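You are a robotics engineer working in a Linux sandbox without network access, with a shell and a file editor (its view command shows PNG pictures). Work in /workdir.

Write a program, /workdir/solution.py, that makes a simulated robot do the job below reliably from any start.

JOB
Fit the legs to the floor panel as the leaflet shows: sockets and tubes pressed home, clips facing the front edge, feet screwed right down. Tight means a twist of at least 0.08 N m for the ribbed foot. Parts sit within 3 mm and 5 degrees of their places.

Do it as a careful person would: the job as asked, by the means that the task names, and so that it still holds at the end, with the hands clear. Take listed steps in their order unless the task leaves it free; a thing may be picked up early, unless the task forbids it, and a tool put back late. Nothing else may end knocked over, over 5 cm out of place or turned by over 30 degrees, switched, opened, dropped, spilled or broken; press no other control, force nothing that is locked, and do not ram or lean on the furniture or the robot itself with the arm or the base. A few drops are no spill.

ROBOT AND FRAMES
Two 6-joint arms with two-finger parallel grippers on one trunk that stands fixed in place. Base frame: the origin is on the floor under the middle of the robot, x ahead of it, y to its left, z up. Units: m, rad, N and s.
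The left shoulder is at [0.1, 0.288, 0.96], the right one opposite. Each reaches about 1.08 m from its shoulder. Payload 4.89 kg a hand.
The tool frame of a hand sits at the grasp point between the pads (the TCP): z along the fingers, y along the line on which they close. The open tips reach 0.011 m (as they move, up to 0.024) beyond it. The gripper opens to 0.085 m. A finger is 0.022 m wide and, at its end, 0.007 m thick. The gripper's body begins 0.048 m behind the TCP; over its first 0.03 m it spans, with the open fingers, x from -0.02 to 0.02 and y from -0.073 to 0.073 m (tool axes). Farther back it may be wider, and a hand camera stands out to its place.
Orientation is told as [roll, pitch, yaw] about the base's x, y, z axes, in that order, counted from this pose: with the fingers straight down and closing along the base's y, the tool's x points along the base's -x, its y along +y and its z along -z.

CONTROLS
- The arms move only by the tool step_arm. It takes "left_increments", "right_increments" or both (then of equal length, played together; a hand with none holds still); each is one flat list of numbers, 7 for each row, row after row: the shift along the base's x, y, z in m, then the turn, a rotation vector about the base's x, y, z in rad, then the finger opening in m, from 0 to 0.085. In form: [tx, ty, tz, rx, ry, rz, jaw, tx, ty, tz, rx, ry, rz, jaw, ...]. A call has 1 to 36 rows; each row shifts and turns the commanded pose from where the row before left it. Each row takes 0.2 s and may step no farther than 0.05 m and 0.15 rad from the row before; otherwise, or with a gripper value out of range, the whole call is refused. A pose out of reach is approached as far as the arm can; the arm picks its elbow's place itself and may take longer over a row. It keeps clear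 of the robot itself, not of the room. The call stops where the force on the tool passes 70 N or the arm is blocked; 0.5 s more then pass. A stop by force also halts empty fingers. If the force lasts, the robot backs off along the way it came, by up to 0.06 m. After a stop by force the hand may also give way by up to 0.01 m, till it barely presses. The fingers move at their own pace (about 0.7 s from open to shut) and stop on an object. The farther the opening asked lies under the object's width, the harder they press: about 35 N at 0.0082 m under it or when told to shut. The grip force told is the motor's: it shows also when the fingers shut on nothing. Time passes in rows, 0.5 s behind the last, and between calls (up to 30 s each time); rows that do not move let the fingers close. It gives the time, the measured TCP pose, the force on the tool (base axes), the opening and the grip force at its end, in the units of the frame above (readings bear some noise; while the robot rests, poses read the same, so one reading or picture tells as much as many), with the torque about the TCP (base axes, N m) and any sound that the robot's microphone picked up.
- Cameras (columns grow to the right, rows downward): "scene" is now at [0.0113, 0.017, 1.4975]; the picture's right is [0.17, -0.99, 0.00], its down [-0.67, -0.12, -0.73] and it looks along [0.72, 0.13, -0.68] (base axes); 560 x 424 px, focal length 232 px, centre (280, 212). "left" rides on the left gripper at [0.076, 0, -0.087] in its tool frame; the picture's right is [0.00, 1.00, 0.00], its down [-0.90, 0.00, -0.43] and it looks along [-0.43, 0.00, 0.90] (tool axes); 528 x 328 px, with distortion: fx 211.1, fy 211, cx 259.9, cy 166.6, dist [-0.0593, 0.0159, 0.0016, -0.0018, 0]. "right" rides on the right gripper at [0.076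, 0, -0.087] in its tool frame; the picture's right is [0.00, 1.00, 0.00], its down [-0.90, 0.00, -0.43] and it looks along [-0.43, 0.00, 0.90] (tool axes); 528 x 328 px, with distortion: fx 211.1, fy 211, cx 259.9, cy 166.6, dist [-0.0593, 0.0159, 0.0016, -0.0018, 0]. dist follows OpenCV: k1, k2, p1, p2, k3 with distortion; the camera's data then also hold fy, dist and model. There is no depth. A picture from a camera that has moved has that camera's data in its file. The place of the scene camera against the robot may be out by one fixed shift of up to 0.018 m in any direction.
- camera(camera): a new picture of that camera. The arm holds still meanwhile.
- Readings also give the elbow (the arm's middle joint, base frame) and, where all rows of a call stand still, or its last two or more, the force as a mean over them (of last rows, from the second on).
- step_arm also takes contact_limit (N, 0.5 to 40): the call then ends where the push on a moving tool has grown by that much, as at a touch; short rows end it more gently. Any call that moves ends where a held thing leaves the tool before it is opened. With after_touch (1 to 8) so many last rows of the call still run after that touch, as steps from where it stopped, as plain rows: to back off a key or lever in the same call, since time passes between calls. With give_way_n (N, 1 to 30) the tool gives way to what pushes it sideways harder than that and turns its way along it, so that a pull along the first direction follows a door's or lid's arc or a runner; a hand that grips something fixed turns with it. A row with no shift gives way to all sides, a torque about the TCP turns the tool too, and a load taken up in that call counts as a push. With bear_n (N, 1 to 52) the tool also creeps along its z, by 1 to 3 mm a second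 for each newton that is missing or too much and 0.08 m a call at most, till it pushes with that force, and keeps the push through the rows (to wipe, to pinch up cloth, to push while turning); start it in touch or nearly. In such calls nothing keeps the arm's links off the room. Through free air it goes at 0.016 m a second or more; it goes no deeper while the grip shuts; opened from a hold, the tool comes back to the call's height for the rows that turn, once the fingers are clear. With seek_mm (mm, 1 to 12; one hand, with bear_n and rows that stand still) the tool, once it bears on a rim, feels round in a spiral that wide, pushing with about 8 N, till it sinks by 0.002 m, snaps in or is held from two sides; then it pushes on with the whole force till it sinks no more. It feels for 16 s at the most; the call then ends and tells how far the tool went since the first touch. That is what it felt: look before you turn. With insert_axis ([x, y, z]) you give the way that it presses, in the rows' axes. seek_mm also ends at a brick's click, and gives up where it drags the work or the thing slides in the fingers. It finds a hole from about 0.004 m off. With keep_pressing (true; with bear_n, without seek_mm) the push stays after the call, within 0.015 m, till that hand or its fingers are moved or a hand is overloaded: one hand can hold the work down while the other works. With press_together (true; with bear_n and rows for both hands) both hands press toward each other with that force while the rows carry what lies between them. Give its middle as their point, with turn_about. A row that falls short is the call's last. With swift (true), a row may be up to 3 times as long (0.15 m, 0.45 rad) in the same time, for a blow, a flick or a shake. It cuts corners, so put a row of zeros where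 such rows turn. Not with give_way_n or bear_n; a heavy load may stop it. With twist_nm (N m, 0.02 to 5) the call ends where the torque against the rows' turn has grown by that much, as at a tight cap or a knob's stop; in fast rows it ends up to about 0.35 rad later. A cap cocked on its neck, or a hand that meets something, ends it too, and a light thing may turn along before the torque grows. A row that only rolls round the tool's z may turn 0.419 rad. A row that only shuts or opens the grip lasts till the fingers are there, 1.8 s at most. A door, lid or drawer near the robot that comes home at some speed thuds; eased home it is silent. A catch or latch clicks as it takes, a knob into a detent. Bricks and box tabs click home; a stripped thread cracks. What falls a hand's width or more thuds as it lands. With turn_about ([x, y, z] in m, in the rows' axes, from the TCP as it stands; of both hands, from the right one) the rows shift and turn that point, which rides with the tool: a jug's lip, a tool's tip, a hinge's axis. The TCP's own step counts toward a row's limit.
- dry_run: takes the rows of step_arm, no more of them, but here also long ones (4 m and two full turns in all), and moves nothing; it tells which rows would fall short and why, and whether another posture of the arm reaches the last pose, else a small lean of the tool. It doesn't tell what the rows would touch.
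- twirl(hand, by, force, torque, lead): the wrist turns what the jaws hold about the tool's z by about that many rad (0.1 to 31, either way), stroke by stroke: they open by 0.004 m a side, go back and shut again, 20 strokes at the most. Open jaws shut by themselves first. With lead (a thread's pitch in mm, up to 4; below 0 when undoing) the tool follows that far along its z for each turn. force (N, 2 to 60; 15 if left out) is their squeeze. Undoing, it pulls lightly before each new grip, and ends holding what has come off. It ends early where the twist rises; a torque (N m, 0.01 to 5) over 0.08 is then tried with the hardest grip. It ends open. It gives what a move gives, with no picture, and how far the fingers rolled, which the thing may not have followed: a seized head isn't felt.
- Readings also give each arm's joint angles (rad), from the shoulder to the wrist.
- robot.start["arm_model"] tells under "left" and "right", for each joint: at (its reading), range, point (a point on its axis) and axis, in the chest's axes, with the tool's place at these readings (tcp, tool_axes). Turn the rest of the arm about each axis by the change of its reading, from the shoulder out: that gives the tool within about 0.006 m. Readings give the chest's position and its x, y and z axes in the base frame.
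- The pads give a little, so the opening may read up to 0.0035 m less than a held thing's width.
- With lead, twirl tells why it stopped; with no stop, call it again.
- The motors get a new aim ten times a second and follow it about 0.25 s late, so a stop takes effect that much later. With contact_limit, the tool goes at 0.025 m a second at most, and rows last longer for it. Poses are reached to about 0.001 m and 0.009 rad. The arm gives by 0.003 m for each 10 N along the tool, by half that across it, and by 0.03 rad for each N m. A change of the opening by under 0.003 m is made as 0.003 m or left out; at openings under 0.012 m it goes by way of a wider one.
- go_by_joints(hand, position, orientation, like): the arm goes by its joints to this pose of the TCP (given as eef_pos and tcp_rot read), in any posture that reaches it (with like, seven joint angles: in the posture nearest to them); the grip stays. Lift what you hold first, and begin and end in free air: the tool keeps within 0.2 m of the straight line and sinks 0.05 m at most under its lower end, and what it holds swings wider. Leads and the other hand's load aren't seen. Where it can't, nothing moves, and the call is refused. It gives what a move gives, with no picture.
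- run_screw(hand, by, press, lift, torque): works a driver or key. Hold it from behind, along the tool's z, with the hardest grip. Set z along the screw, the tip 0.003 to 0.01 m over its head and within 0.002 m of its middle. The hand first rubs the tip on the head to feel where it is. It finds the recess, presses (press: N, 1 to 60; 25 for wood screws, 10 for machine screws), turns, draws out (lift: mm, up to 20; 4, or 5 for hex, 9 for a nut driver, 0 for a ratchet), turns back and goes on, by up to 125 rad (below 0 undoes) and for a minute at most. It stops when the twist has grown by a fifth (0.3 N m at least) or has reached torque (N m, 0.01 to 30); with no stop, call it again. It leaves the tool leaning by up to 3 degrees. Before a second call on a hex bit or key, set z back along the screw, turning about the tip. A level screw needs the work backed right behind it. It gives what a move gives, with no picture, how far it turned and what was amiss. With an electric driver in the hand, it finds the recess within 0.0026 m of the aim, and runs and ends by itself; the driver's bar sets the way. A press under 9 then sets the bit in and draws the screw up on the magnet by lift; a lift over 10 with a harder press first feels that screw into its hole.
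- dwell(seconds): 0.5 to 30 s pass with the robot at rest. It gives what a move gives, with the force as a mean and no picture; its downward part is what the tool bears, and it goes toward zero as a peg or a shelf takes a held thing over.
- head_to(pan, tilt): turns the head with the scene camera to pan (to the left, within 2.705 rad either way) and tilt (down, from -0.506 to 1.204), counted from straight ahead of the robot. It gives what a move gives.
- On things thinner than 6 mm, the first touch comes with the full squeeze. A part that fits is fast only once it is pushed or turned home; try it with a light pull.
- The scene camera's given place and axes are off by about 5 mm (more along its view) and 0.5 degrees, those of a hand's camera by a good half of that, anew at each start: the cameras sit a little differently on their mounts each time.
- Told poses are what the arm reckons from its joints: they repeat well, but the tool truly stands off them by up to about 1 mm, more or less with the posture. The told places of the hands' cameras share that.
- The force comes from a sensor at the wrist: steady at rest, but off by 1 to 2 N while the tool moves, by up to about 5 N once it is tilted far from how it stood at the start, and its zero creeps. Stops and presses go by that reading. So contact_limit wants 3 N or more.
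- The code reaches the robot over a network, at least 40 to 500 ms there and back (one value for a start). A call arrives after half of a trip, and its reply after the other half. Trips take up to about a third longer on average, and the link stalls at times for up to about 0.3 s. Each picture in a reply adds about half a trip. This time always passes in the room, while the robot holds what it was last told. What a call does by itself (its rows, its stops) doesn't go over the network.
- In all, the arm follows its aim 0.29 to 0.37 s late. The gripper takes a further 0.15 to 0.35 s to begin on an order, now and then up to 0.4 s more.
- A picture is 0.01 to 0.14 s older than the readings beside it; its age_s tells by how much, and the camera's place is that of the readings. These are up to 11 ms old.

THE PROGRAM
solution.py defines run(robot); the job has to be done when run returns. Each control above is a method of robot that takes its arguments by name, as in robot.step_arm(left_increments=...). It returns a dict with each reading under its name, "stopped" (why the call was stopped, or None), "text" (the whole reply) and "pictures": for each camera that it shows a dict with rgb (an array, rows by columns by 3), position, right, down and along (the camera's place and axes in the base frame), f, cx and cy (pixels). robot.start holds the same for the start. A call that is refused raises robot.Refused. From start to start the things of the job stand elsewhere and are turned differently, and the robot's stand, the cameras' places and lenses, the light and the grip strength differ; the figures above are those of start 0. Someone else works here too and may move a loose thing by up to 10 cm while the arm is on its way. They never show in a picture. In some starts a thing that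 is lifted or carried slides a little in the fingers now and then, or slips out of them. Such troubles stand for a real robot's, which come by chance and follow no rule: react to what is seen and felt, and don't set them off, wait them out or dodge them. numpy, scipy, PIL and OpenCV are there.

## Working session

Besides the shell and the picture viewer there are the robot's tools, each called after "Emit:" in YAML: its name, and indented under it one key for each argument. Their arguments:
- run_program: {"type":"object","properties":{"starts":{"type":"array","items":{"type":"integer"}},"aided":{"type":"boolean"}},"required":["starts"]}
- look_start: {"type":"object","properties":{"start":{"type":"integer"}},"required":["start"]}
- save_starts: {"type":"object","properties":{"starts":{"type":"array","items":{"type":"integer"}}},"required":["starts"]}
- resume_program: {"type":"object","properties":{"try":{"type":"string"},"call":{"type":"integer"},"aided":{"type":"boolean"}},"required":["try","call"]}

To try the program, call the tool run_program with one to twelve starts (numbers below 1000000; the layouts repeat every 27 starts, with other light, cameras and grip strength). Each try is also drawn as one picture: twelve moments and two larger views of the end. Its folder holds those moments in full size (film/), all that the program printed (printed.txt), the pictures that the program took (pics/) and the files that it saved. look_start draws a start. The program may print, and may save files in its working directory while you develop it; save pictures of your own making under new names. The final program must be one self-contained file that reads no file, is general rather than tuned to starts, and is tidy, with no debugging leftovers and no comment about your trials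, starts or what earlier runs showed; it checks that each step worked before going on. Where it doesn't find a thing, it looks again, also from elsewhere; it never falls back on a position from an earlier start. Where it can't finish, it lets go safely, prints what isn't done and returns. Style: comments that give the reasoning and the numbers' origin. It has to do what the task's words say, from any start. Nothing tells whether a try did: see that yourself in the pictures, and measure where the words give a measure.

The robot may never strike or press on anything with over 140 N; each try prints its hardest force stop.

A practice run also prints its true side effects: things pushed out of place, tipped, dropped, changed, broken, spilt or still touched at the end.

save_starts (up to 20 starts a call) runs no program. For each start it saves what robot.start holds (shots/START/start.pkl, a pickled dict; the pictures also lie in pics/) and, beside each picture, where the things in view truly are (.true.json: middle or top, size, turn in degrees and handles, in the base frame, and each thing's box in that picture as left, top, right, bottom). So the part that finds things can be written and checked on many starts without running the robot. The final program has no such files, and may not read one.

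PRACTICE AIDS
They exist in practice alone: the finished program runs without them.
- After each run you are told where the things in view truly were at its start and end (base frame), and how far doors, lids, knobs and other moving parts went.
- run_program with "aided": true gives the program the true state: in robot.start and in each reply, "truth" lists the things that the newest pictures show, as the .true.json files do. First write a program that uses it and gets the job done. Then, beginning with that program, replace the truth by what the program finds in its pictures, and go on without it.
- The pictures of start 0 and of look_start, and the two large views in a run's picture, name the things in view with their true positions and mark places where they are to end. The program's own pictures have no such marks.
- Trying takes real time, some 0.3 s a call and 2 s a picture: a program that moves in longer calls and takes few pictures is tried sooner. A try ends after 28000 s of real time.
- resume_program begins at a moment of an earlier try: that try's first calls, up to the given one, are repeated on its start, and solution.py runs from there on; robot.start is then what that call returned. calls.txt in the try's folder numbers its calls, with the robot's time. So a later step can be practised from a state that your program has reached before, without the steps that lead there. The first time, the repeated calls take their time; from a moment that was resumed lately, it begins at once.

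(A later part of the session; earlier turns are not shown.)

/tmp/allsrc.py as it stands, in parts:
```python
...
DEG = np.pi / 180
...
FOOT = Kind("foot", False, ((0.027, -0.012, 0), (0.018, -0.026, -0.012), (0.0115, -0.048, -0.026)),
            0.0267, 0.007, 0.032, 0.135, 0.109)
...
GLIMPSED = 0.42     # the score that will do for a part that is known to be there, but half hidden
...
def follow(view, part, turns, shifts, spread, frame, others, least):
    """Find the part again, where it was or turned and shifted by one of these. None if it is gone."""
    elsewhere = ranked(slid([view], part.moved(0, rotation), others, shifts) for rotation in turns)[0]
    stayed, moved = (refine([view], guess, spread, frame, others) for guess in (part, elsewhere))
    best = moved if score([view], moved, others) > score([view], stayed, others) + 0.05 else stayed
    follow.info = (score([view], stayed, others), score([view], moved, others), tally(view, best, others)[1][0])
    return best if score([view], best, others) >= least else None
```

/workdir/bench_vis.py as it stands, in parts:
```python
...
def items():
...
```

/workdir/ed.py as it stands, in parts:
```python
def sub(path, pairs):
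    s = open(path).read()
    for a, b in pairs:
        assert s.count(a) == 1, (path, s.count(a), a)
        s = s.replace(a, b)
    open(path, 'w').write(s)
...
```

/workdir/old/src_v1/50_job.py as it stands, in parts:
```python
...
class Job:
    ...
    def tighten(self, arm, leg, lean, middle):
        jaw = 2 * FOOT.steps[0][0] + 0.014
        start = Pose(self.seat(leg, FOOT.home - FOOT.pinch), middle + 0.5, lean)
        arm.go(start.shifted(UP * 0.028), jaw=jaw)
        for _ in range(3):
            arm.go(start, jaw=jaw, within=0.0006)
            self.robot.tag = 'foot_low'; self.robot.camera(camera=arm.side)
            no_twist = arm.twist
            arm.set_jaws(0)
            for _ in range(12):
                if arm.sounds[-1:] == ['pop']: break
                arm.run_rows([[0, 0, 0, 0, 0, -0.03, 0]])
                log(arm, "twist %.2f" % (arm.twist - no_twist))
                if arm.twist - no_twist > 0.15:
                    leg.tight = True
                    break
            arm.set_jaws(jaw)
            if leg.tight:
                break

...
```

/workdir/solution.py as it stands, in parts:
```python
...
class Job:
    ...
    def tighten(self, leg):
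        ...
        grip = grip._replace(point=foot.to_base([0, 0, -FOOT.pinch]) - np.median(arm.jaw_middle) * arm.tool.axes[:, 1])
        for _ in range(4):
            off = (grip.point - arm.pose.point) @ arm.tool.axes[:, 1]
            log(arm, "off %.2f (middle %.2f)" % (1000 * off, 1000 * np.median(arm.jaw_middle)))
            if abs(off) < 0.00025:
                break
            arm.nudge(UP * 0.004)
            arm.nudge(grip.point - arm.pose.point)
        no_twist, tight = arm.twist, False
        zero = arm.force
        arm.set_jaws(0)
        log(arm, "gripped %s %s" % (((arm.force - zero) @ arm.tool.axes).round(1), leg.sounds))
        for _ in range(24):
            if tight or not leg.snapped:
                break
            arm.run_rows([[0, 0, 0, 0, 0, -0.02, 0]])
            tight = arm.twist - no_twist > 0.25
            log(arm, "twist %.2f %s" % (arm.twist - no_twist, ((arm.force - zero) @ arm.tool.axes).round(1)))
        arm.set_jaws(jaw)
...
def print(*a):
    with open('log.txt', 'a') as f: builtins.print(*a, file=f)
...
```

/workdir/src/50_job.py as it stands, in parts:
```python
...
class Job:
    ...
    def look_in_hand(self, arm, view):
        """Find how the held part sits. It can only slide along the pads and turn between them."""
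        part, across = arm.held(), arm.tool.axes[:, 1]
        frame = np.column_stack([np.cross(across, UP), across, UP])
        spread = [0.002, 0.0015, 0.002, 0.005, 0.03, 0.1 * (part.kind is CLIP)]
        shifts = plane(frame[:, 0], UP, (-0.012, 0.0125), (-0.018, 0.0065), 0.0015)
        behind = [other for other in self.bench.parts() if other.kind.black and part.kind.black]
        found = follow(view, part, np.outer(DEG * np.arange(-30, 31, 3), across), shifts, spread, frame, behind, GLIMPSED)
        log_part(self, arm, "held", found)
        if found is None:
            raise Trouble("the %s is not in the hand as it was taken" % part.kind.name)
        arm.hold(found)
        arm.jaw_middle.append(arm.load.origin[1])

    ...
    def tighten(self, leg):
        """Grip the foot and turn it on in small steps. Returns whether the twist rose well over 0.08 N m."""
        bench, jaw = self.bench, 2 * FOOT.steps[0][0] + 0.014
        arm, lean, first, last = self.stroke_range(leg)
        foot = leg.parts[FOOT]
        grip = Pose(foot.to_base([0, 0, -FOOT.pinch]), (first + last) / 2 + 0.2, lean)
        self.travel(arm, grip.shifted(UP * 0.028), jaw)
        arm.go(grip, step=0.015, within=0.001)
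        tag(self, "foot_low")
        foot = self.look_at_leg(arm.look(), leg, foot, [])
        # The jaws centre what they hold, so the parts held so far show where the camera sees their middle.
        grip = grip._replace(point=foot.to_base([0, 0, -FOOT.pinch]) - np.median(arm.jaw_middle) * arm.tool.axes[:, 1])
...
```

```bash
cd /workdir && cat src/90_debug.py src/exp_drop.py src/exp_cfg.py lg.sh dg.py ed.py; ls runs | tail -5; ls runs/046*
```

```text
# ================================================================ practice wrapper
import pickle, time, builtins
np.set_printoptions(suppress=True, linewidth=200)
def print(*a):
    with open('log.txt', 'a') as f: builtins.print(*a, file=f)
def log(arm, text):
    p = arm.pose
    print('   %6.1f %s %s | %s h%.2f l%.1f F%s o%.4f' % (arm.reading['clock'], arm.side[0], text, p.point.round(4), p.heading, p.lean/DEG, arm.force, arm.opening))
def tag(job, t): job.arms[0].robot.tag = t
NAMES = {'leg socket': SOCKET, 'leg tube': TUBE, 'plinth clip': CLIP, 'ribbed foot': FOOT}
def from_truth(t):
    kind = NAMES[t['name']]; c = np.array(t['centre'], float); h = np.radians(t['yaw']) - np.pi/2
    R = turn(UP*h) if kind is CLIP else np.eye(3)
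    if t['tilt'] > 8: R = turn(np.array([0, np.radians(t['tilt']), 0]))
    if kind is CLIP: o = c - R @ [.007, 0, -.004]
    else: o = c + R @ [0, 0, -kind.steps[-1][1]/2]
    if t['tilt'] <= 8 and kind is not CLIP: o[2] = t['foot_top_z'][1]
    p = Part(kind, o, R); p.t = t; return p
def truths(job): return [from_truth(t) for t in job.arms[0].robot.truth or [] if t['name'] in NAMES]
def versus(T, p):
    c = [t for t in T if t.kind is p.kind]
    if not c: return '?'
    t = min(c, key=lambda t: np.linalg.norm(t.middle - p.middle))
    return 'err %s tilt %.1f/%s%s' % (((p.middle - t.middle)*1000).round(1), p.tilt/DEG, t.t['tilt'], ' dyaw %.1f' % (wrap(p.heading - t.heading)/DEG) if p.kind is CLIP else '')
def log_part(job, arm, what, p):
    print('      p%03d %s %s %s' % (job.arms[0].robot.n, what, np.round(follow.info, 2), 'NONE' if p is None else '%s %s %s' % (p.kind.name, p.origin.round(4), versus(truths(job), p))))
def log_survey(job):
    b = job.bench; print('panel', b.panel.origin.round(4), round(b.panel.heading/DEG, 2), calibrate.info[:2], [(a.mount*1000).round(1) for a in job.arms])
    print('found', len(b.loose)); log_stock(job)
def log_leg(job, leg): print('   leg', leg.name, (leg.offset*1000).round(1), leg.sounds)
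def log_step(job, kind, leg): print(kind.name, leg.name); job.arms[0].robot.step = (kind, leg)
def log_plan(job, p):
    if p.laid is not None or abs(p.take.lean - p.put.lean) > .01 or p.cost > 3:
        f = lambda q: '%s h%.0f l%.0f' % (q.point.round(3), q.heading/DEG, q.lean/DEG)
        print('   PLAN %s cost %.1f jaw %.3f take %s put %s' % (p.arm.side, p.cost, p.jaw, f(p.take), f(p.put)), '' if p.laid is None else 'laid %.0f' % (p.laid.tilt/DEG), 'cpu %.0f' % time.process_time())
def log_on_leg(job, leg, p, merit): print('      p%03d on leg %s %s %.2f h%.1f yaw %.1f %s' % (job.arms[0].robot.n, leg.name, p.kind.name, merit, 1000*job.bench.height(leg, p.origin), wrap(p.heading + np.pi - job.bench.panel.heading)/DEG, versus(truths(job), p)))
def log_stock(job):
    b = job.bench; T = job.arms[0].robot.seen()
    print('   STOCK p%03d missing' % job.arms[0].robot.n, [k.name for k in KINDS if b.missing(k)], np.round(find_parts.info, 2), 'cpu %.0f' % time.process_time()); find_parts.info.clear()
    for p in b.loose:
        if not p.upright or p.kind is CLIP: print('      loose', p.kind.name, p.middle.round(3), versus(T, p))
    for t in T:
        if t.t['tilt'] > 5: print('      true', t.t['name'], t.t['centre'], 'tilt', t.t['tilt'], 'yaw', t.t['yaw'])
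def variant(job, leg, push):
    v = 'BE'[np.random.default_rng(int(job.arms[0].robot.start['pictures']['scene']['rgb'].sum()) + job.bench.legs.index(leg)).integers(2)]
    print('   VARIANT', v)
    return {'B': 3.2, 'E': 2.0}[v]
DROPS = lambda spy: None
class Spy:
    def __init__(s, robot):
        s.r = robot; s.start = robot.start; s.Refused = robot.Refused; s.n = 0; s.calls = 0; s.last = robot.start; s.tag = ''; s.truth = robot.start.get('truth'); s.extra = lambda: None; s.recent = []; s.step = None
    def seen(s):
        T = []
        for tr in s.recent[-14:][::-1][:14 if s.step is None else 6]:
            for t in tr or []:
                if t['name'] in NAMES and all(t['centre'] != q.t['centre'] for q in T): T.append(from_truth(t))
        return T
    def inject(s, k): return None
    def step_arm(s, **k):
        r = s.inject(k) or s.r.step_arm(**k); s.calls += 1; s.last = r
        if r.get('heard'): print('      [call %d %.1f heard %r]' % (s.calls, r['clock'], r['heard']))
        if r['stopped'] and 'as much as was asked' not in r['stopped']: print('      [call %d %.1f STOP %s]' % (s.calls, r['clock'], r['stopped'][:200]))
        return r
    def camera(s, camera):
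        r = s.r.camera(camera=camera); s.calls += 1; s.n += 1; s.truth = r.get('truth'); s.recent.append(s.truth)
        if r.get('heard'): print('      [camera call %d heard %r]' % (s.calls, r['heard']))
        pickle.dump((r['pictures'][camera], dict(truth=s.truth, hand=camera, call=s.calls, extra=s.extra(), L={k: v for k, v in s.last.items() if k not in ('pictures', 'truth', 'arm_model')})), open('p%03d_%s.pkl' % (s.n, s.tag), 'wb'))
        return r
    def __getattr__(s, name):
        def f(**k):
            s.calls += 1; return getattr(s.r, name)(**k)
        return f
def plain(p): return None if p is None else (p.kind.name, p.origin.copy(), p.axes.copy())
def dump_state(j):
    b = j.bench
    return dict(arms={a.side: dict(load=plain(a.load), mount=a.mount, tint=a.tint, jaw=a.jaw, middle=list(a.jaw_middle)) for a in j.arms},
                bench=b and dict(panel=(b.panel.origin, b.panel.axes), loose=[plain(p) for p in b.loose], boxes=list(b.boxes),
                                 legs=[dict(offset=l.offset.copy(), parts=[plain(p) for p in l.parts.values()], sounds=list(l.sounds), done=l.done) for l in b.legs]))
def make_job(robot):
    spy = Spy(robot); j = Job(spy); spy.extra = lambda: dump_state(j); spy.job = j; return j
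def run(robot):
    try: make_job(robot).run()
    except Exception:
        import traceback; print('CRASH', traceback.format_exc()[-900:].replace('\n', ' // '))
    print('cpu', time.process_time())

# test rig: let parts go somewhere on their way
class Enough(BaseException): pass
def inject(s, k):
    if 'plan' not in s.__dict__:
        s.rng = np.random.default_rng(int(s.start['pictures']['scene']['rgb'].sum()) + SEED)
        s.plan = {(kind, i): [int(s.rng.integers(3, 20)) for _ in range(n)] for kind, n in DROPS.items() for i in range(4)}; s.rows = 0
    arm = [a for a in s.job.arms if a.load is not None]
    if not arm or s.step is None or not s.carrying: s.rows = 0; return None
    arm = arm[0]; key = arm.side + '_increments'; step = (s.step[0], s.job.bench.legs.index(s.step[1]))
    if key not in k or not s.plan.get(step): return None
    rows = np.reshape(k[key], (-1, 7)); m = s.plan[step][0] - s.rows; s.rows += len(rows)
    if m >= len(rows) and len(rows) < 7: return None
    m = min(m, len(rows) - 3)
    del s.plan[step][0]; rows = rows[:m + 3].copy(); rows[max(m - 2, 0):, 6] = arm.width + .009
    r = s.r.step_arm(**{key: [float(v) for v in rows.ravel()]}); print('INJECTED drop', r[arm.side + '_eef_pos'], r.get('heard'))
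    r = s.r.step_arm(**{key: [0, 0, 0, 0, 0, 0, 0.0]}); s.calls += 1; s.job.fails = 0
    return dict(r, stopped='the held thing left the tool')
Spy.inject = inject
Spy.carrying = False
_log_plan, _stock, _fit = log_plan, Job.take_stock, Job.fit
def log_plan(job, p): job.arms[0].robot.carrying = p.laid is None; _log_plan(job, p)
def take_stock(self, leg):
    self.fails = getattr(self, 'fails', 0) + 1
    if self.fails > 4: raise Enough
    _stock(self, leg)
def fit(self, leg, last):
    if KINDS.index(last) > max(map(KINDS.index, DROPS)): raise Enough
    _fit(self, leg, last); self.fails = 0
def finish(self, leg): raise Enough
Job.take_stock, Job.fit, Job.finish, Job.screw_home = take_stock, fit, finish, lambda self, leg: None
ATTEMPTS = 20
_run = run
def run(robot):
    try: _run(robot)
    except Enough: print('ENOUGH')
DROPS = {SOCKET: 1, TUBE: 1, FOOT: 1}; SEED = 1
# short digest of the logs of a run number
for r in /workdir/runs/$1_*; do echo "== $r"; grep -E "CRASH|Trouble|STOP|NONE|thud|INJECT|PLAN|STOCK|  loose|  true|on leg|set down|peck [1-9]|Not done|All four" $r/log.txt | cut -c1-${2:-170}
grep -E "twist|gripped|tight|left .* sank|SIDE|^foot|VARIANT|heard" $r/log.txt | sed -n '/^foot/,$p' | awk '{ if ($3=="twist") {n++; t=$4} else if ($3=="left") printf "."; else if ($3=="gripped") {n=0; t=0} else if ($3=="SIDE") printf "[side]"; else if ($1=="foot") printf " | "; else if ($1=="VARIANT") printf "%s:", $2; else if ($0 ~ /heard/) printf "%s", ($0 ~ /pop/ ? "P" : ($0 ~ /snap/ ? "S" : "?")); else printf "(%d:%s %s)", n,t,substr($4,1,1) }'; echo; done
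import sys,glob,re
for r in sorted(glob.glob('/workdir/runs/%s_*'%sys.argv[1])):
    print('==',r[14:]); line=''; started=False; kind=''
    for l in open(r+'/log.txt'):
        l=l.rstrip()
        if m:=re.match(r'(socket|tube|clip|foot) \w+ \w+$',l): kind=m[1]; started=True
        elif l.startswith('INJECTED'): print(line); line=kind+' drop:'
        elif not started: continue
        elif m:=re.search(r'STOCK p(\d+) missing (\[.*?\]) (\[.*?\])',l): line+=' {p%s %s%s}'%(m[1],'' if m[2]=='[]' else 'MISSING ',m[3][1:-1].strip())
        elif (m:=re.search(r'loose (\w+) (\[.*?\]) err (\[.*?\]) tilt ([\d.]+)/(\d+)',l)) and (float(m[4])>6 or int(m[5])>6): line+=' t%.0f/%s e%.0f'%(float(m[4]),m[5],sum(float(x)**2 for x in m[3][1:-1].split())**.5)
        elif m:=re.search(r'PLAN (\w).* l(-?\d+) put.* l(-?\d+) (laid \d+)?',l): line+=' %s%s>%s%s'%(m[1],m[2],m[3],'='+m[4][5:] if m[4] else '')
        elif m:=re.search(r'set down (\S+)',l): line+=' set'+m[1]
        elif 'NONE' in l: line+=' '+re.sub(r' +',' ',l.strip())
        elif l.startswith(('Trouble','CRASH','Not done','All four','ENOUGH')) and 'slipped out' not in l and 'no longer' not in l: line+=' <%s>'%l.replace('Trouble: ','')[:900 if 'CRASH' in l else 70]
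        elif 'peck' in l and 'peck 0' not in l: line+=' peck'
    print(line)
def sub(path, pairs):
    s = open(path).read()
    for a, b in pairs:
        assert s.count(a) == 1, (path, s.count(a), a)
        s = s.replace(a, b)
    open(path, 'w').write(s)
def between(path, start, end, new):
    s = open(path).read(); i = s.index(start); j = s.index(end, i) if end else len(s)
    open(path, 'w').write(s[:i] + new + s[j:])
P,A,V,B,J,D = ('/workdir/src/%s.py' % n for n in ('10_parts','20_arm','30_vision','40_bench','50_job','90_debug'))
045_start15
045_start2
046_start13
046_start17
046_start3
runs/046_start13:
calls.txt
film
film.png
log.txt
p001_.pkl
p002_survey.pkl
p003_survey.pkl
p004_survey.pkl
p005_survey.pkl
p006_survey.pkl
p007_survey.pkl
p008_survey.pkl
p009_survey.pkl
p010_survey.pkl
p011_survey.pkl
p012_survey.pkl
p013_survey.pkl
p014_survey.pkl
p015_survey.pkl
p016_socket_near.pkl
p017_survey.pkl
p018_survey.pkl
p019_survey.pkl
p020_survey.pkl
p021_survey.pkl
p022_survey.pkl
p023_socket_near.pkl
p024_socket_held.pkl
p025_socket_near.pkl
p026_survey.pkl
p027_survey.pkl
p028_survey.pkl
p029_survey.pkl
p030_survey.pkl
p031_survey.pkl
p032_socket_near.pkl
p033_socket_held.pkl
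p034_socket_near.pkl
p035_survey.pkl
p036_survey.pkl
p037_survey.pkl
p038_survey.pkl
p039_survey.pkl
p040_survey.pkl
p041_socket_near.pkl
p042_socket_held.pkl
p043_socket_near.pkl
p044_survey.pkl
p045_survey.pkl
p046_survey.pkl
p047_survey.pkl
p048_survey.pkl
p049_survey.pkl
p050_socket_near.pkl
p051_socket_held.pkl
p052_tube_near.pkl
p053_survey.pkl
p054_survey.pkl
p055_survey.pkl
p056_survey.pkl
p057_survey.pkl
p058_survey.pkl
p059_survey.pkl
p060_survey.pkl
p061_survey.pkl
p062_survey.pkl
p063_survey.pkl
p064_survey.pkl
p065_tube_near.pkl
p066_tube_held.pkl
p067_tube_near.pkl
p068_survey.pkl
p069_survey.pkl
p070_survey.pkl
p071_survey.pkl
p072_survey.pkl
p073_survey.pkl
p074_survey.pkl
p075_survey.pkl
p076_survey.pkl
p077_survey.pkl
p078_survey.pkl
p079_survey.pkl
p080_tube_near.pkl
p081_tube_near.pkl
p082_tube_near.pkl
p083_survey.pkl
p084_survey.pkl
p085_survey.pkl
p086_survey.pkl
p087_survey.pkl
p088_survey.pkl
p089_survey.pkl
p090_survey.pkl
p091_survey.pkl
p092_survey.pkl
p093_survey.pkl
p094_survey.pkl
p095_tube_near.pkl
p096_tube_near.pkl
p097_tube_held.pkl
p098_tube_near.pkl
p099_survey.pkl
p100_survey.pkl
p101_survey.pkl
p102_survey.pkl
p103_survey.pkl
p104_survey.pkl
p105_survey.pkl
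p106_survey.pkl
p107_survey.pkl
p108_survey.pkl
p109_survey.pkl
p110_survey.pkl
p111_tube_near.pkl
p112_tube_held.pkl
p113_survey.pkl
p114_survey.pkl
p115_survey.pkl
p116_survey.pkl
p117_survey.pkl
p118_survey.pkl
p119_survey.pkl
p120_survey.pkl
p121_survey.pkl
p122_survey.pkl
p123_survey.pkl
p124_survey.pkl
p125_survey.pkl
p126_survey.pkl
p127_survey.pkl
p128_survey.pkl
p129_survey.pkl
p130_survey.pkl
p131_tube_near.pkl
p132_tube_near.pkl
p133_tube_near.pkl
p134_tube_near.pkl
p135_tube_near.pkl
p136_tube_near.pkl
p137_tube_near.pkl
p138_tube_near.pkl
p139_survey.pkl
p140_survey.pkl
p141_survey.pkl
p142_survey.pkl
p143_survey.pkl
p144_survey.pkl
p145_survey.pkl
p146_survey.pkl
p147_survey.pkl
p148_survey.pkl
p149_survey.pkl
p150_survey.pkl
p151_survey.pkl
p152_survey.pkl
p153_survey.pkl
p154_survey.pkl
p155_survey.pkl
p156_survey.pkl
p157_survey.pkl
p158_survey.pkl
p159_survey.pkl
p160_survey.pkl
p161_survey.pkl
p162_survey.pkl
pics
printed.txt
solution.py

runs/046_start17:
calls.txt
film
film.png
log.txt
p001_.pkl
p002_survey.pkl
p003_survey.pkl
p004_survey.pkl
p005_survey.pkl
p006_survey.pkl
p007_survey.pkl
p008_survey.pkl
p009_survey.pkl
p010_survey.pkl
p011_survey.pkl
p012_survey.pkl
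p013_survey.pkl
p014_survey.pkl
p015_survey.pkl
p016_socket_near.pkl
p017_survey.pkl
p018_survey.pkl
p019_survey.pkl
p020_survey.pkl
p021_survey.pkl
p022_survey.pkl
p023_socket_near.pkl
p024_socket_held.pkl
p025_socket_near.pkl
p026_survey.pkl
p027_survey.pkl
p028_survey.pkl
p029_survey.pkl
p030_survey.pkl
p031_survey.pkl
p032_socket_near.pkl
p033_socket_held.pkl
p034_socket_near.pkl
p035_survey.pkl
p036_survey.pkl
p037_survey.pkl
p038_survey.pkl
p039_survey.pkl
p040_survey.pkl
p041_socket_near.pkl
p042_socket_held.pkl
p043_socket_near.pkl
p044_survey.pkl
p045_survey.pkl
p046_survey.pkl
p047_survey.pkl
p048_survey.pkl
p049_survey.pkl
p050_socket_near.pkl
p051_socket_held.pkl
p052_tube_near.pkl
p053_survey.pkl
p054_survey.pkl
p055_survey.pkl
p056_survey.pkl
p057_survey.pkl
p058_survey.pkl
p059_tube_near.pkl
p060_tube_near.pkl
p061_survey.pkl
p062_survey.pkl
p063_survey.pkl
p064_survey.pkl
p065_survey.pkl
p066_survey.pkl
p067_tube_near.pkl
p068_survey.pkl
p069_survey.pkl
p070_survey.pkl
p071_survey.pkl
p072_survey.pkl
p073_survey.pkl
p074_tube_near.pkl
p075_survey.pkl
p076_survey.pkl
p077_survey.pkl
p078_survey.pkl
p079_survey.pkl
p080_survey.pkl
p081_tube_near.pkl
pics
printed.txt
solution.py

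runs/046_start3:
calls.txt
film
film.png
log.txt
p001_.pkl
p002_survey.pkl
p003_survey.pkl
p004_survey.pkl
p005_survey.pkl
p006_survey.pkl
p007_survey.pkl
p008_survey.pkl
p009_survey.pkl
p010_survey.pkl
p011_survey.pkl
p012_survey.pkl
p013_survey.pkl
p014_survey.pkl
p015_survey.pkl
p016_socket_near.pkl
p017_survey.pkl
p018_survey.pkl
p019_survey.pkl
p020_survey.pkl
p021_survey.pkl
p022_survey.pkl
p023_socket_near.pkl
p024_socket_held.pkl
p025_socket_near.pkl
p026_survey.pkl
p027_survey.pkl
p028_survey.pkl
p029_survey.pkl
p030_survey.pkl
p031_survey.pkl
p032_socket_near.pkl
p033_socket_held.pkl
p034_socket_near.pkl
p035_survey.pkl
p036_survey.pkl
p037_survey.pkl
p038_survey.pkl
p039_survey.pkl
p040_survey.pkl
p041_socket_near.pkl
p042_socket_held.pkl
p043_socket_near.pkl
p044_survey.pkl
p045_survey.pkl
p046_survey.pkl
p047_survey.pkl
p048_survey.pkl
p049_survey.pkl
p050_socket_near.pkl
p051_socket_held.pkl
p052_tube_near.pkl
p053_survey.pkl
p054_survey.pkl
p055_survey.pkl
p056_survey.pkl
p057_survey.pkl
p058_survey.pkl
p059_tube_near.pkl
p060_tube_held.pkl
p061_tube_near.pkl
p062_survey.pkl
p063_survey.pkl
p064_survey.pkl
p065_survey.pkl
p066_survey.pkl
p067_survey.pkl
p068_tube_near.pkl
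p069_survey.pkl
p070_survey.pkl
p071_survey.pkl
p072_survey.pkl
p073_survey.pkl
p074_survey.pkl
p075_survey.pkl
p076_survey.pkl
p077_survey.pkl
p078_survey.pkl
p079_survey.pkl
p080_survey.pkl
p081_tube_near.pkl
p082_survey.pkl
p083_survey.pkl
p084_survey.pkl
p085_survey.pkl
p086_survey.pkl
p087_survey.pkl
p088_tube_near.pkl
p089_survey.pkl
p090_survey.pkl
p091_survey.pkl
p092_survey.pkl
p093_survey.pkl
p094_survey.pkl
pics
printed.txt
solution.py
```

```bash
cd /workdir && cp -r src old/src_v4 && ./py - <<'EOF'
from ed import *
sub(J,[("""        no_twist, tight = arm.twist, False
        zero = arm.force
""","""        no_twist, tight = arm.twist, False
        zero = arm.force  #dbg
""")])
EOF
cat > final.py <<'EOF'
"""Builds the final solution.py: the sources without their practice logging."""
import re, ast, sys
text = ''.join(open('/workdir/src/%s.py' % n).read() for n in ('10_parts', '20_arm', '30_vision', '40_bench', '50_job'))
drop = re.compile(r'^\s*(log|tag|log_\w+)\(|= variant\(|\.info\b|#dbg')
out = ''.join(l for l in text.splitlines(True) if not drop.search(l))
tree = ast.parse(out)
open(sys.argv[1] if len(sys.argv) > 1 else '/workdir/solution.py', 'w').write(out)
# names that are defined and never used
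defined = {}
for n in ast.walk(tree):
    if isinstance(n, (ast.FunctionDef, ast.ClassDef)): defined[n.name] = n.lineno
    if isinstance(n, ast.Name) and isinstance(n.ctx, ast.Store): defined[n.id] = n.lineno
    if isinstance(n, ast.Attribute) and isinstance(n.ctx, ast.Store): defined[n.attr] = n.lineno
    if isinstance(n, ast.alias): defined[n.asname or n.name] = 0
used = {n.id for n in ast.walk(tree) if isinstance(n, ast.Name) and isinstance(n.ctx, ast.Load)} | {n.attr for n in ast.walk(tree) if isinstance(n, ast.Attribute) and isinstance(n.ctx, ast.Load)}
print('never used:', {k: v for k, v in defined.items() if k not in used and k not in ('_', '__init__', 'run')})
for f in ast.walk(tree):
    if isinstance(f, ast.FunctionDef):
        st = {n.id for n in ast.walk(f) if isinstance(n, ast.Name) and isinstance(n.ctx, ast.Store)} | {a.arg for a in f.args.args}
        ld = {n.id for n in ast.walk(f) if isinstance(n, ast.Name) and isinstance(n.ctx, ast.Load)}
        if st - ld - {'_', 'self'}: print('unused in', f.name, st - ld)
import builtins
stored = set(defined) | {a.arg for n in ast.walk(tree) if isinstance(n, ast.arguments) for a in n.args + n.kwonlyargs + [x for x in (n.vararg, n.kwarg) if x]} | {n.name for n in ast.walk(tree) if isinstance(n, ast.ExceptHandler)}
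print('undefined:', {n.id for n in ast.walk(tree) if isinstance(n, ast.Name) and n.id not in stored and not hasattr(builtins, n.id)})
print(len(out.splitlines()), 'lines; long:', [i + 1 for i, l in enumerate(out.splitlines()) if len(l) > 120])
EOF
python3 final.py && python3 -c "import solution"
```

```text
never used: {}
unused in tighten {'_', 'bench'}
undefined: set()
1647 lines; long: [1278]
```

```bash
cd /workdir && ./py - <<'EOF'
from ed import *
sub(J,[("""        bench, jaw = self.bench, 2 * FOOT.steps[0][0] + 0.014
""","""        jaw = 2 * FOOT.steps[0][0] + 0.014
"""),
("""        found = follow(view, part, np.outer(DEG * np.arange(-30, 31, 3), across), shifts, spread, frame, behind, GLIMPSED)
""","""        turns = np.outer(DEG * np.arange(-30, 31, 3), across)
        found = follow(view, part, turns, shifts, spread, frame, behind, GLIMPSED)
""")])
EOF
python3 final.py && python3 -c "import solution"
```

```text
never used: {}
undefined: set()
1648 lines; long: []
```

Emit:
run_program:
  starts: [101,102]

```text
start 101: the program ran to its end; ended at 1526 s after 589 calls; force stops 0; side effects: none; picture: runs/047_start101/film.png
truly, at the start (base frame, m): plinth clip middle [0.936, 0.557, 0.766], turned -171.0 degrees; plinth clip middle [0.913, -0.208, 0.766], turned -90.0 degrees; leg socket middle [0.727, 0.432, 0.771], turned -90.0 degrees; leg tube middle [0.915, 0.41, 0.804], turned -90.0 degrees; ribbed foot middle [0.82, 0.432, 0.778], turned -90.0 degrees; leg socket middle [0.727, 0.527, 0.771], turned -90.0 degrees; leg tube middle [0.915, 0.475, 0.804], turned -90.0 degrees; ribbed foot middle [0.82, 0.527, 0.778], turned -90.0 degrees; leg socket middle [0.727, -0.092, 0.771], turned -90.0 degrees; leg tube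 middle [0.915, -0.07, 0.804], turned -90.0 degrees; ribbed foot middle [0.82, -0.092, 0.778], turned -90.0 degrees; leg socket middle [0.727, -0.187, 0.771], turned -90.0 degrees; leg tube middle [0.915, -0.135, 0.804], turned -90.0 degrees; ribbed foot middle [0.82, -0.187, 0.778], turned -90.0 degrees
truly, at the end (base frame, m): plinth clip middle [0.743, 0.306, 0.81], turned -89.0 degrees; plinth clip middle [0.743, 0.036, 0.81], turned -92.0 degrees; leg socket middle [0.89, 0.306, 0.778], turned -99.0 degrees; leg tube middle [0.89, 0.306, 0.827], turned -129.0 degrees; ribbed foot middle [0.89, 0.306, 0.881], turned -101.0 degrees; leg socket middle [0.75, 0.306, 0.778], turned -109.0 degrees; leg tube middle [0.75, 0.306, 0.827], turned -104.0 degrees; ribbed foot middle [0.75, 0.306, 0.881], turned -109.0 degrees; leg socket middle [0.89, 0.036, 0.778], turned -78.0 degrees; leg tube middle [0.89, 0.036, 0.827], turned -120.0 degrees; ribbed foot middle [0.89, 0.036, 0.881], turned -80.0 degrees; leg socket middle [0.75, 0.036, 0.778], turned -76.0 degrees; leg tube middle [0.75, 0.036, 0.827], turned -104.0 degrees; ribbed foot middle [0.75, 0.036, 0.881], turned -99.0 degrees
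All four legs are fitted.

start 102: the program ran to its end; ended at 1692 s after 667 calls; force stops 0; side effects: none; picture: runs/047_start102/film.png
truly, at the start (base frame, m): plinth clip middle [0.935, 0.551, 0.766], turned -65.0 degrees; plinth clip middle [0.94, -0.225, 0.766], turned -99.0 degrees; leg socket middle [0.727, 0.432, 0.771], turned -90.0 degrees; leg tube middle [0.915, 0.41, 0.804], turned -90.0 degrees; ribbed foot middle [0.82, 0.432, 0.778], turned -90.0 degrees; leg socket middle [0.727, 0.527, 0.771], turned -90.0 degrees; leg tube middle [0.915, 0.475, 0.804], turned -90.0 degrees; ribbed foot middle [0.82, 0.527, 0.778], turned -90.0 degrees; leg socket middle [0.727, -0.092, 0.771], turned -90.0 degrees; leg tube middle [0.915, -0.07, 0.804], turned -90.0 degrees; ribbed foot middle [0.82, -0.092, 0.778], turned -90.0 degrees; leg socket middle [0.727, -0.187, 0.771], turned -90.0 degrees; leg tube middle [0.915, -0.135, 0.804], turned -90.0 degrees; ribbed foot middle [0.82, -0.187, 0.778], turned -90.0 degrees; unit floor panel middle [0.82, 0.17, 0.761], turned -90.0 degrees; leg kit board middle [0.815, 0.17, 0.758], turned -90.0 degrees
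truly, at the end (base frame, m): plinth clip middle [0.744, 0.305, 0.81], turned -89.0 degrees; plinth clip middle [0.744, 0.035, 0.81], turned -92.0 degrees; leg socket middle [0.891, 0.305, 0.778], turned -100.0 degrees; leg tube middle [0.891, 0.305, 0.827], turned 26.0 degrees; ribbed foot middle [0.891, 0.305, 0.881], turned 54.0 degrees; leg socket middle [0.751, 0.305, 0.778], turned -108.0 degrees; leg tube middle [0.751, 0.306, 0.827], turned -109.0 degrees; ribbed foot middle [0.751, 0.306, 0.881], turned -114.0 degrees; leg socket middle [0.891, 0.035, 0.778], turned -77.0 degrees; leg tube middle [0.891, 0.035, 0.827], turned 128.0 degrees; ribbed foot middle [0.891, 0.035, 0.881], turned 154.0 degrees; leg socket middle [0.751, 0.035, 0.778], turned -77.0 degrees; leg tube middle [0.751, 0.035, 0.827], turned -136.0 degrees; ribbed foot middle [0.751, 0.035, 0.881], turned -136.0 degrees
truly, parts that move: laser bracket slides from 0 (shut) to 160 (open) mm: -0 at the start, -0 to -0 on the way, -0 at the end
All four legs are fitted.
```

View /workdir/runs/047_start102/film.png

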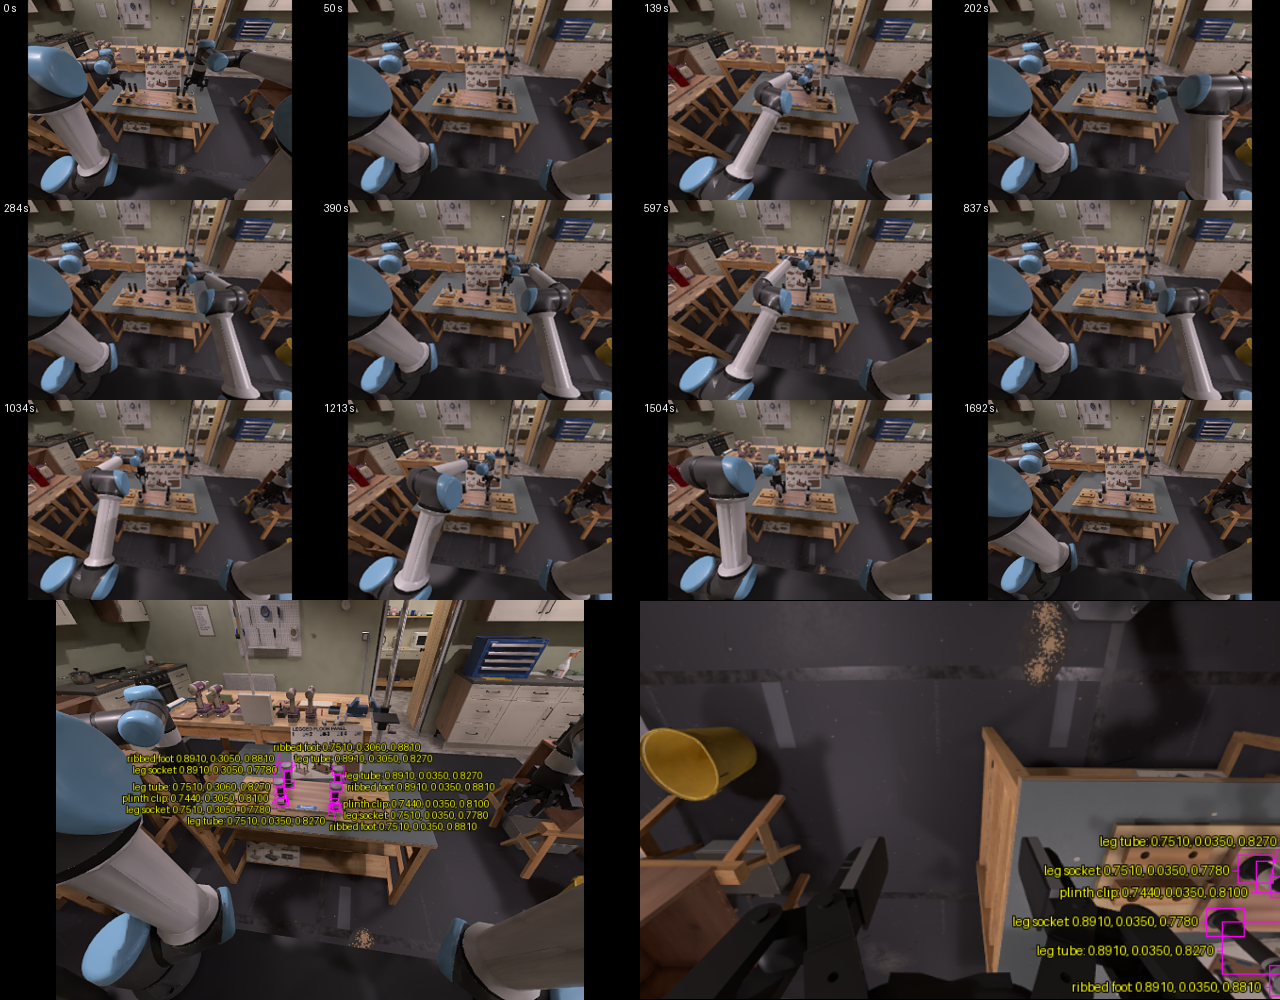

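```bash
cd /workdir && cp solution.py old/final_v1.py; python3 dg.py 046; ls start0/pics
```

```text
== 046_start13

socket drop: {p022 0.89}
socket drop: {p031 0.88} t25/25 e1 l-25>0
socket drop: {p040 0.87} t26/26 e1 r25>0
socket drop: {p049 0.82}
tube drop: {p058 MISSING 0.56} {p064 MISSING 0.46}
tube drop: {p073 MISSING 0.9  0.57} t92/93 e1 {p079 MISSING 0.51} t92/93 e1 l-20>-22=90 l-20>-22=90 set-1.3 l35>-55=0 p082 near [0.47 0.52 1. ] NONE {p088 MISSING 0.79 0.57} t90/90 e2 {p094 MISSING 0.43} t90/90 e2 l35>-55=0 set3.2
tube drop: {p104 MISSING 0.92 0.41} {p110 MISSING 0.47} <no tube is left to be seen> {p118 MISSING 0.54} {p124 MISSING 0.48} <no tube is left to be seen> {p130 0.61} t95/0 e331 l-65>30=0 l-65>30=0 l-65>30=0 l-65>30=0 l-65>30=0 l-65>30=0 l-65>30=0 l-65>30=0 <the tube cannot be taken so that it would fit> {p144 MISSING 0.54} {p150 MISSING 0.47} <no tube is left to be seen> {p156 MISSING 0.52} {p162 MISSING 0.46} <no tube is left to be seen> <ENOUGH>
== 046_start17

socket drop: {p022 0.86} l-1>0
socket drop: {p031 0.86} l-1>0
socket drop: {p040 0.85}
socket drop: {p049 0.82}
tube drop: {p058 0.86} t93/93 e1 l-40>-43=90 set2.0 l-60>30 <the fingers met something on the way down to the tube> {p066 } t90/90 e2 l-60>30 <the fingers met something on the way down to the tube> {p073 } t90/90 e2 l-60>30 <the fingers met something on the way down to the tube> {p080 } t90/90 e2 l-60>30 <the fingers met something on the way down to the tube> <ENOUGH>
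== 046_start3

socket drop: {p022 0.92}
socket drop: {p031 0.86} l-1>0
socket drop: {p040 0.95}
socket drop: {p049 0.76} t25/25 e1 l-25>0
tube drop: {p058 0.98}
tube drop: {p067 0.75 0.6} t90/90 e1 t59/90 e15 l-25>34=0 <no hand can get at the tube where it lies> {p074 MISSING 0.53} t90/90 e1 {p080 MISSING 0.72 0.54} t90/90 e1 l25>25=90 <the fingers met something on the way down to the tube> {p087 0.77 0.59} t90/90 e1 t118/90 e13 l25>-3=90 p088 near [0.15 0.37 0.36] NONE {p094 0.74 0.64} t90/90 e1 t57/90 e55 <no hand can get at the tube where it lies> <ENOUGH>
000_left.json
000_left.png
000_right.json
000_right.png
000_scene.json
000_scene.png
```

```bash
cd /workdir && sed -n '/^tube/,$p' runs/046_start17/log.txt | cut -c1-220 | head -40; grep -n "" runs/046_start17/calls.txt | sed -n '215,240p' | cut -c1-260; cat vb.py vt.py
```

```text
tube rear right
      p052 near [0.89 0.89 1.  ] tube [ 0.9152 -0.0205  0.8568] err [ 0.2 -0.5 -0.2] tilt 0.0/0
INJECTED drop [0.8882, 0.0851, 0.9594] None
      [call 226 668.7 STOP the held thing left the tool]
Trouble: the tube slipped out of the fingers
      p058 on leg rear right tube 0.19 h112.9 yaw 179.9 err [-94.2 114.6  71.1] tilt 0.0/93
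      p058 on leg rear right socket 0.93 h26.1 yaw 179.9 err [-0.6 -0.4 -0.2] tilt 0.0/0
   STOCK p058 missing [] [0.86] cpu 276
      loose clip [0.904 0.594 0.761] err [-0.7 -0.6  0. ] tilt 0.0/0 dyaw 0.1
      loose clip [ 0.917 -0.184  0.76 ] err [-0.1 -0.8 -0.6] tilt 0.0/0 dyaw -0.2
      loose tube [ 0.984 -0.029  0.758] err [ 0.4 -0.3 -1.1] tilt 92.7/93
      true leg tube [0.984, -0.029, 0.759] tilt 93 yaw -3.0
tube rear right
   PLAN left cost 3.0 jaw 0.038 take [0.973 0.015 0.765] h104 l-40 put [0.839 0.262 0.792] h65 l-43 laid 90 cpu 276
      p059 near [0.8 0.8 1. ] tube [ 0.9967 -0.0798  0.7554] err [-0.2  0.1 -1.1] tilt 92.7/93
    767.0 l set down 2.0 | [0.8395 0.2621 0.7936] h1.13 l-42.9 F[-0.7  1.   1. ] o0.0311
   PLAN left cost 4.9 jaw 0.052 take [0.805 0.189 0.788] h-115 l-60 put [0.89  0.085 0.86 ] h-12 l30  cpu 277
      p060 near [0.86 0.86 1.  ] tube [0.7979 0.1699 0.7864] err [-0.7 -1.6  0.4] tilt 90.0/90
Trouble: the fingers met something on the way down to the tube
      p066 on leg rear right tube 0.13 h113.0 yaw 179.9 err [  68.6 -135.6   44.2] tilt 0.0/90
      p066 on leg rear right socket 0.93 h26.2 yaw 179.9 err [-0.7 -0.4 -0.1] tilt 0.0/0
   STOCK p066 missing [] [] cpu 278
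      loose clip [0.904 0.594 0.761] err [-0.7 -0.6  0. ] tilt 0.0/0 dyaw 0.1
      loose clip [ 0.917 -0.184  0.76 ] err [-0.1 -0.8 -0.6] tilt 0.0/0 dyaw -0.2
      loose tube [0.82  0.217 0.786] err [-0.7 -1.6  0.4] tilt 90.0/90
      true leg tube [0.821, 0.219, 0.786] tilt 90 yaw -25.0
tube rear right
   PLAN left cost 4.9 jaw 0.052 take [0.806 0.187 0.788] h-115 l-60 put [0.89  0.085 0.86 ] h-12 l30  cpu 278
      p067 near [0.91 0.91 1.  ] tube [0.7978 0.1698 0.7861] err [-0.9 -1.7  0.1] tilt 90.0/90
Trouble: the fingers met something on the way down to the tube
      p073 on leg rear right tube 0.14 h113.0 yaw 179.9 err [  68.9 -134.1   44.2] tilt 0.0/90
      p073 on leg rear right socket 0.94 h26.3 yaw 179.9 err [-0.8 -0.5 -0. ] tilt 0.0/0
   STOCK p073 missing [] [] cpu 279
      loose clip [0.904 0.594 0.761] err [-0.7 -0.6  0. ] tilt 0.0/0 dyaw 0.1
      loose clip [ 0.917 -0.184  0.76 ] err [-0.1 -0.8 -0.6] tilt 0.0/0 dyaw -0.2
      loose tube [0.82  0.217 0.786] err [-0.9 -1.7  0.1] tilt 90.0/90
      true leg tube [0.821, 0.219, 0.786] tilt 90 yaw -25.0
tube rear right
   PLAN left cost 4.9 jaw 0.052 take [0.806 0.187 0.788] h-115 l-60 put [0.89  0.085 0.86 ] h-12 l30  cpu 279
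      p074 near [0.94 0.94 1.  ] tube [0.7979 0.1699 0.786 ] err [-0.7 -1.5 -0. ] tilt 90.0/90
215:215 645.5 s step_arm
216:216 647.3 s step_arm
217:217 649.5 s step_arm
218:218 650.8 s step_arm
219:219 654.9 s step_arm
220:220 655.1 s camera
221:221 656.4 s step_arm
222:222 659.0 s step_arm
223:223 661.4 s step_arm
224:224 663.0 s step_arm
225:225 666.9 s step_arm
226:226 668.7 s step_arm
227:227 670.4 s step_arm
228:228 672.2 s step_arm
229:229 673.3 s step_arm
230:230 677.2 s step_arm
231:231 677.5 s camera
232:232 681.6 s step_arm
233:233 681.8 s camera
234:234 685.7 s step_arm
235:235 686.0 s camera
236:236 690.0 s step_arm
237:237 696.4 s step_arm
238:238 696.6 s camera
239:239 700.6 s step_arm
240:240 700.8 s camera
# offline: vision + bench
from vt import *
exec(compile(open('/workdir/src/40_bench.py').read(),'bench','exec'), globals())
def pics(run, a, b): return [load2(f) for f in sorted(glob.glob('/workdir/runs/%s/p*.pkl' % run)) if a <= int(os.path.basename(f)[1:4]) <= b]
def bench_of(v):
    x = v.x['bench']; b = Bench(v.panel); b.loose = list(v.loose); b.boxes = list(x['boxes'])
    for leg, l in zip(b.legs, x['legs']):
        leg.offset = l['offset']; leg.done = l['done']; leg.parts = {KN[p[0]]: unplain(p) for p in l['parts']}
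    return b
def say(p): return '%s %s tilt %.0f' % (p.kind.name, p.middle.round(3), p.tilt/DEG)
# offline vision test helpers
import pickle, glob, re, numpy as np, cv2, os, sys
src = ''.join(open('/workdir/src/'+f).read() for f in ('10_parts.py','20_arm.py','30_vision.py'))
exec(compile(src,'allsrc','exec'), globals())
open('/tmp/allsrc.py','w').write(src)
NAMES = {'leg socket': SOCKET, 'leg tube': TUBE, 'plinth clip': CLIP, 'ribbed foot': FOOT}
def from_truth(t):
    kind = NAMES[t['name']]; c = np.array(t['centre'], float); h = np.radians(t['yaw']) - np.pi/2
    R = turn(UP*h) if kind is CLIP else np.eye(3)
    if t['tilt'] > 8: R = turn(np.array([0, np.radians(t['tilt']), 0]))
    if kind is CLIP: o = c - R @ [.007, 0, -.004]
    else: o = c + R @ [0, 0, -kind.steps[-1][1]/2]
    if t['tilt'] <= 8 and kind is not CLIP: o[2] = t['foot_top_z'][1]
    p = Part(kind, o, R); p.t = t; return p
def load(f, mounts=None):
    p, m = pickle.load(open(f,'rb')); s = m['hand']; L = m['L']
    tool = Body(L[s+'_eef_pos'], Rotation.from_euler('xyz', L[s+'_tcp_rot']).as_matrix() @ FINGERS_DOWN)
    v = View(p, tool, L[s+'_opening'], *((np.zeros(6),np.zeros(3)) if mounts is None else mounts[s])); v.side = s; v.m = m; v.f = f; v.raw = p['rgb']
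    v.T = [from_truth(t) for t in (m.get('truth') or []) if t['name'] in NAMES]
    v.P = [t for t in (m.get('truth') or []) if 'panel' in t['name']]
    return v
RUNS = sorted(glob.glob('/workdir/runs/035_*')) + sorted(glob.glob('/workdir/runs/025_*'))
def files(run, *tags): return [f for f in sorted(glob.glob(run+'/p*.pkl')) if any(re.search(t, os.path.basename(f)) for t in tags)]
def y0_of(run): return .22 if int(run.split('start')[1]) % 27 in (9,15,17,19,26) else .17
def canvas(v, sc=1, gam=.75):
    return cv2.resize((255*(v.raw[...,::-1]/255.)**gam).astype(np.uint8), None, fx=sc, fy=sc, interpolation=cv2.INTER_CUBIC)
def dots(im, px, sc, col, r=1):
    for u in np.reshape(px,(-1,2)): cv2.circle(im, tuple(np.int32(((u+.5)*sc-.5)*16)), int(r*16), col, -1, cv2.LINE_AA, 4)
def edge(im, mask, sc, col):
    m = cv2.resize(mask, None, fx=sc, fy=sc, interpolation=cv2.INTER_NEAREST); im[(m>0)&(cv2.erode(m,np.ones((3,3),np.uint8))==0)] = col
def show(ims, cols, names=None, flip=True):
    ims = [np.ascontiguousarray(i[::-1,::-1]) if flip else i.copy() for i in ims]
    for i, n in zip(ims, names or []): cv2.putText(i, n, (4,14), 0, .45, (0,255,255), 1)
    h=max(i.shape[0] for i in ims); w=max(i.shape[1] for i in ims); rows=(len(ims)+cols-1)//cols; M=np.zeros((rows*h,cols*w,3),np.uint8)
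    for k,i in enumerate(ims): M[k//cols*h:k//cols*h+i.shape[0],k%cols*w:k%cols*w+i.shape[1]]=i
    cv2.imwrite('/tmp/m.png',M)
def nm(f): return f.split('start')[1].replace('.pkl','')
CAL = pickle.load(open('/tmp/cal.pkl','rb')) if os.path.exists('/tmp/cal.pkl') else {}
def crop(im, v, p, sc, half):
    c = np.int32(v.project(p)*sc); h = int(half*sc); im = np.pad(im, ((h,h),(h,h),(0,0))); return im[max(c[1],0):max(c[1],0)+2*h, max(c[0],0):max(c[0],0)+2*h]
def draw(im, v, part, sc, col=(0,255,0), others=()):
    o = outline(v, part, 3); dots(im, o.pixels[visible(v, o, o.pixels, part, list(others))], sc, col, 1)
def ground(panel, xy):
    own = np.column_stack([xy, np.zeros(len(xy))]); z = np.full(len(xy), BOARD[0,2])
    for box in (BOARD, PANEL): z[((xy > box[0,:2]) & (xy < box[1,:2])).all(1)] = box[1,2]
    return z
def layouts(panel, kind, box, fallen):
    xy = np.array(list(product(np.arange(box[0], box[1], .003), np.arange(box[2], box[3], .003)))); out = []
    for roll, pitch in (RESTS[kind] if fallen else [(0,0)]):
        for h in range(0, 360 if kind is CLIP or pitch % 180 else 1, 15):
            if kind is TUBE and h >= 180: continue
            t = Part(kind, [0,0,0], Rotation.from_euler('xyz', [roll, pitch, h], degrees=True).as_matrix())
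            z = ground(panel, xy) - t.skin()[:,2].min() if fallen else np.full(len(xy), kind.stock)
            out.append((t, panel.to_base(np.column_stack([xy, z]))))
    return out
KN = {k.name: k for k in KINDS}
def unplain(p): return None if p is None else Part(KN[p[0]], p[1], p[2])
def load2(f):
    p, m = pickle.load(open(f,'rb')); a = m['extra']['arms']
    v = load(f, {s: (a[s]['mount'], a[s]['tint']) for s in a}); v.x = m['extra']
    l = unplain(a[v.side]['load']); v.held = l and Part(l.kind, v.tool.to_base(l.origin), v.tool.axes @ l.axes)
    b = v.x['bench']
    if b: v.panel = Body(*b['panel']); v.loose = [unplain(p) for p in b['loose']]; v.fitted = [unplain(p) for l in b['legs'] for p in l['parts']]
    return v
```

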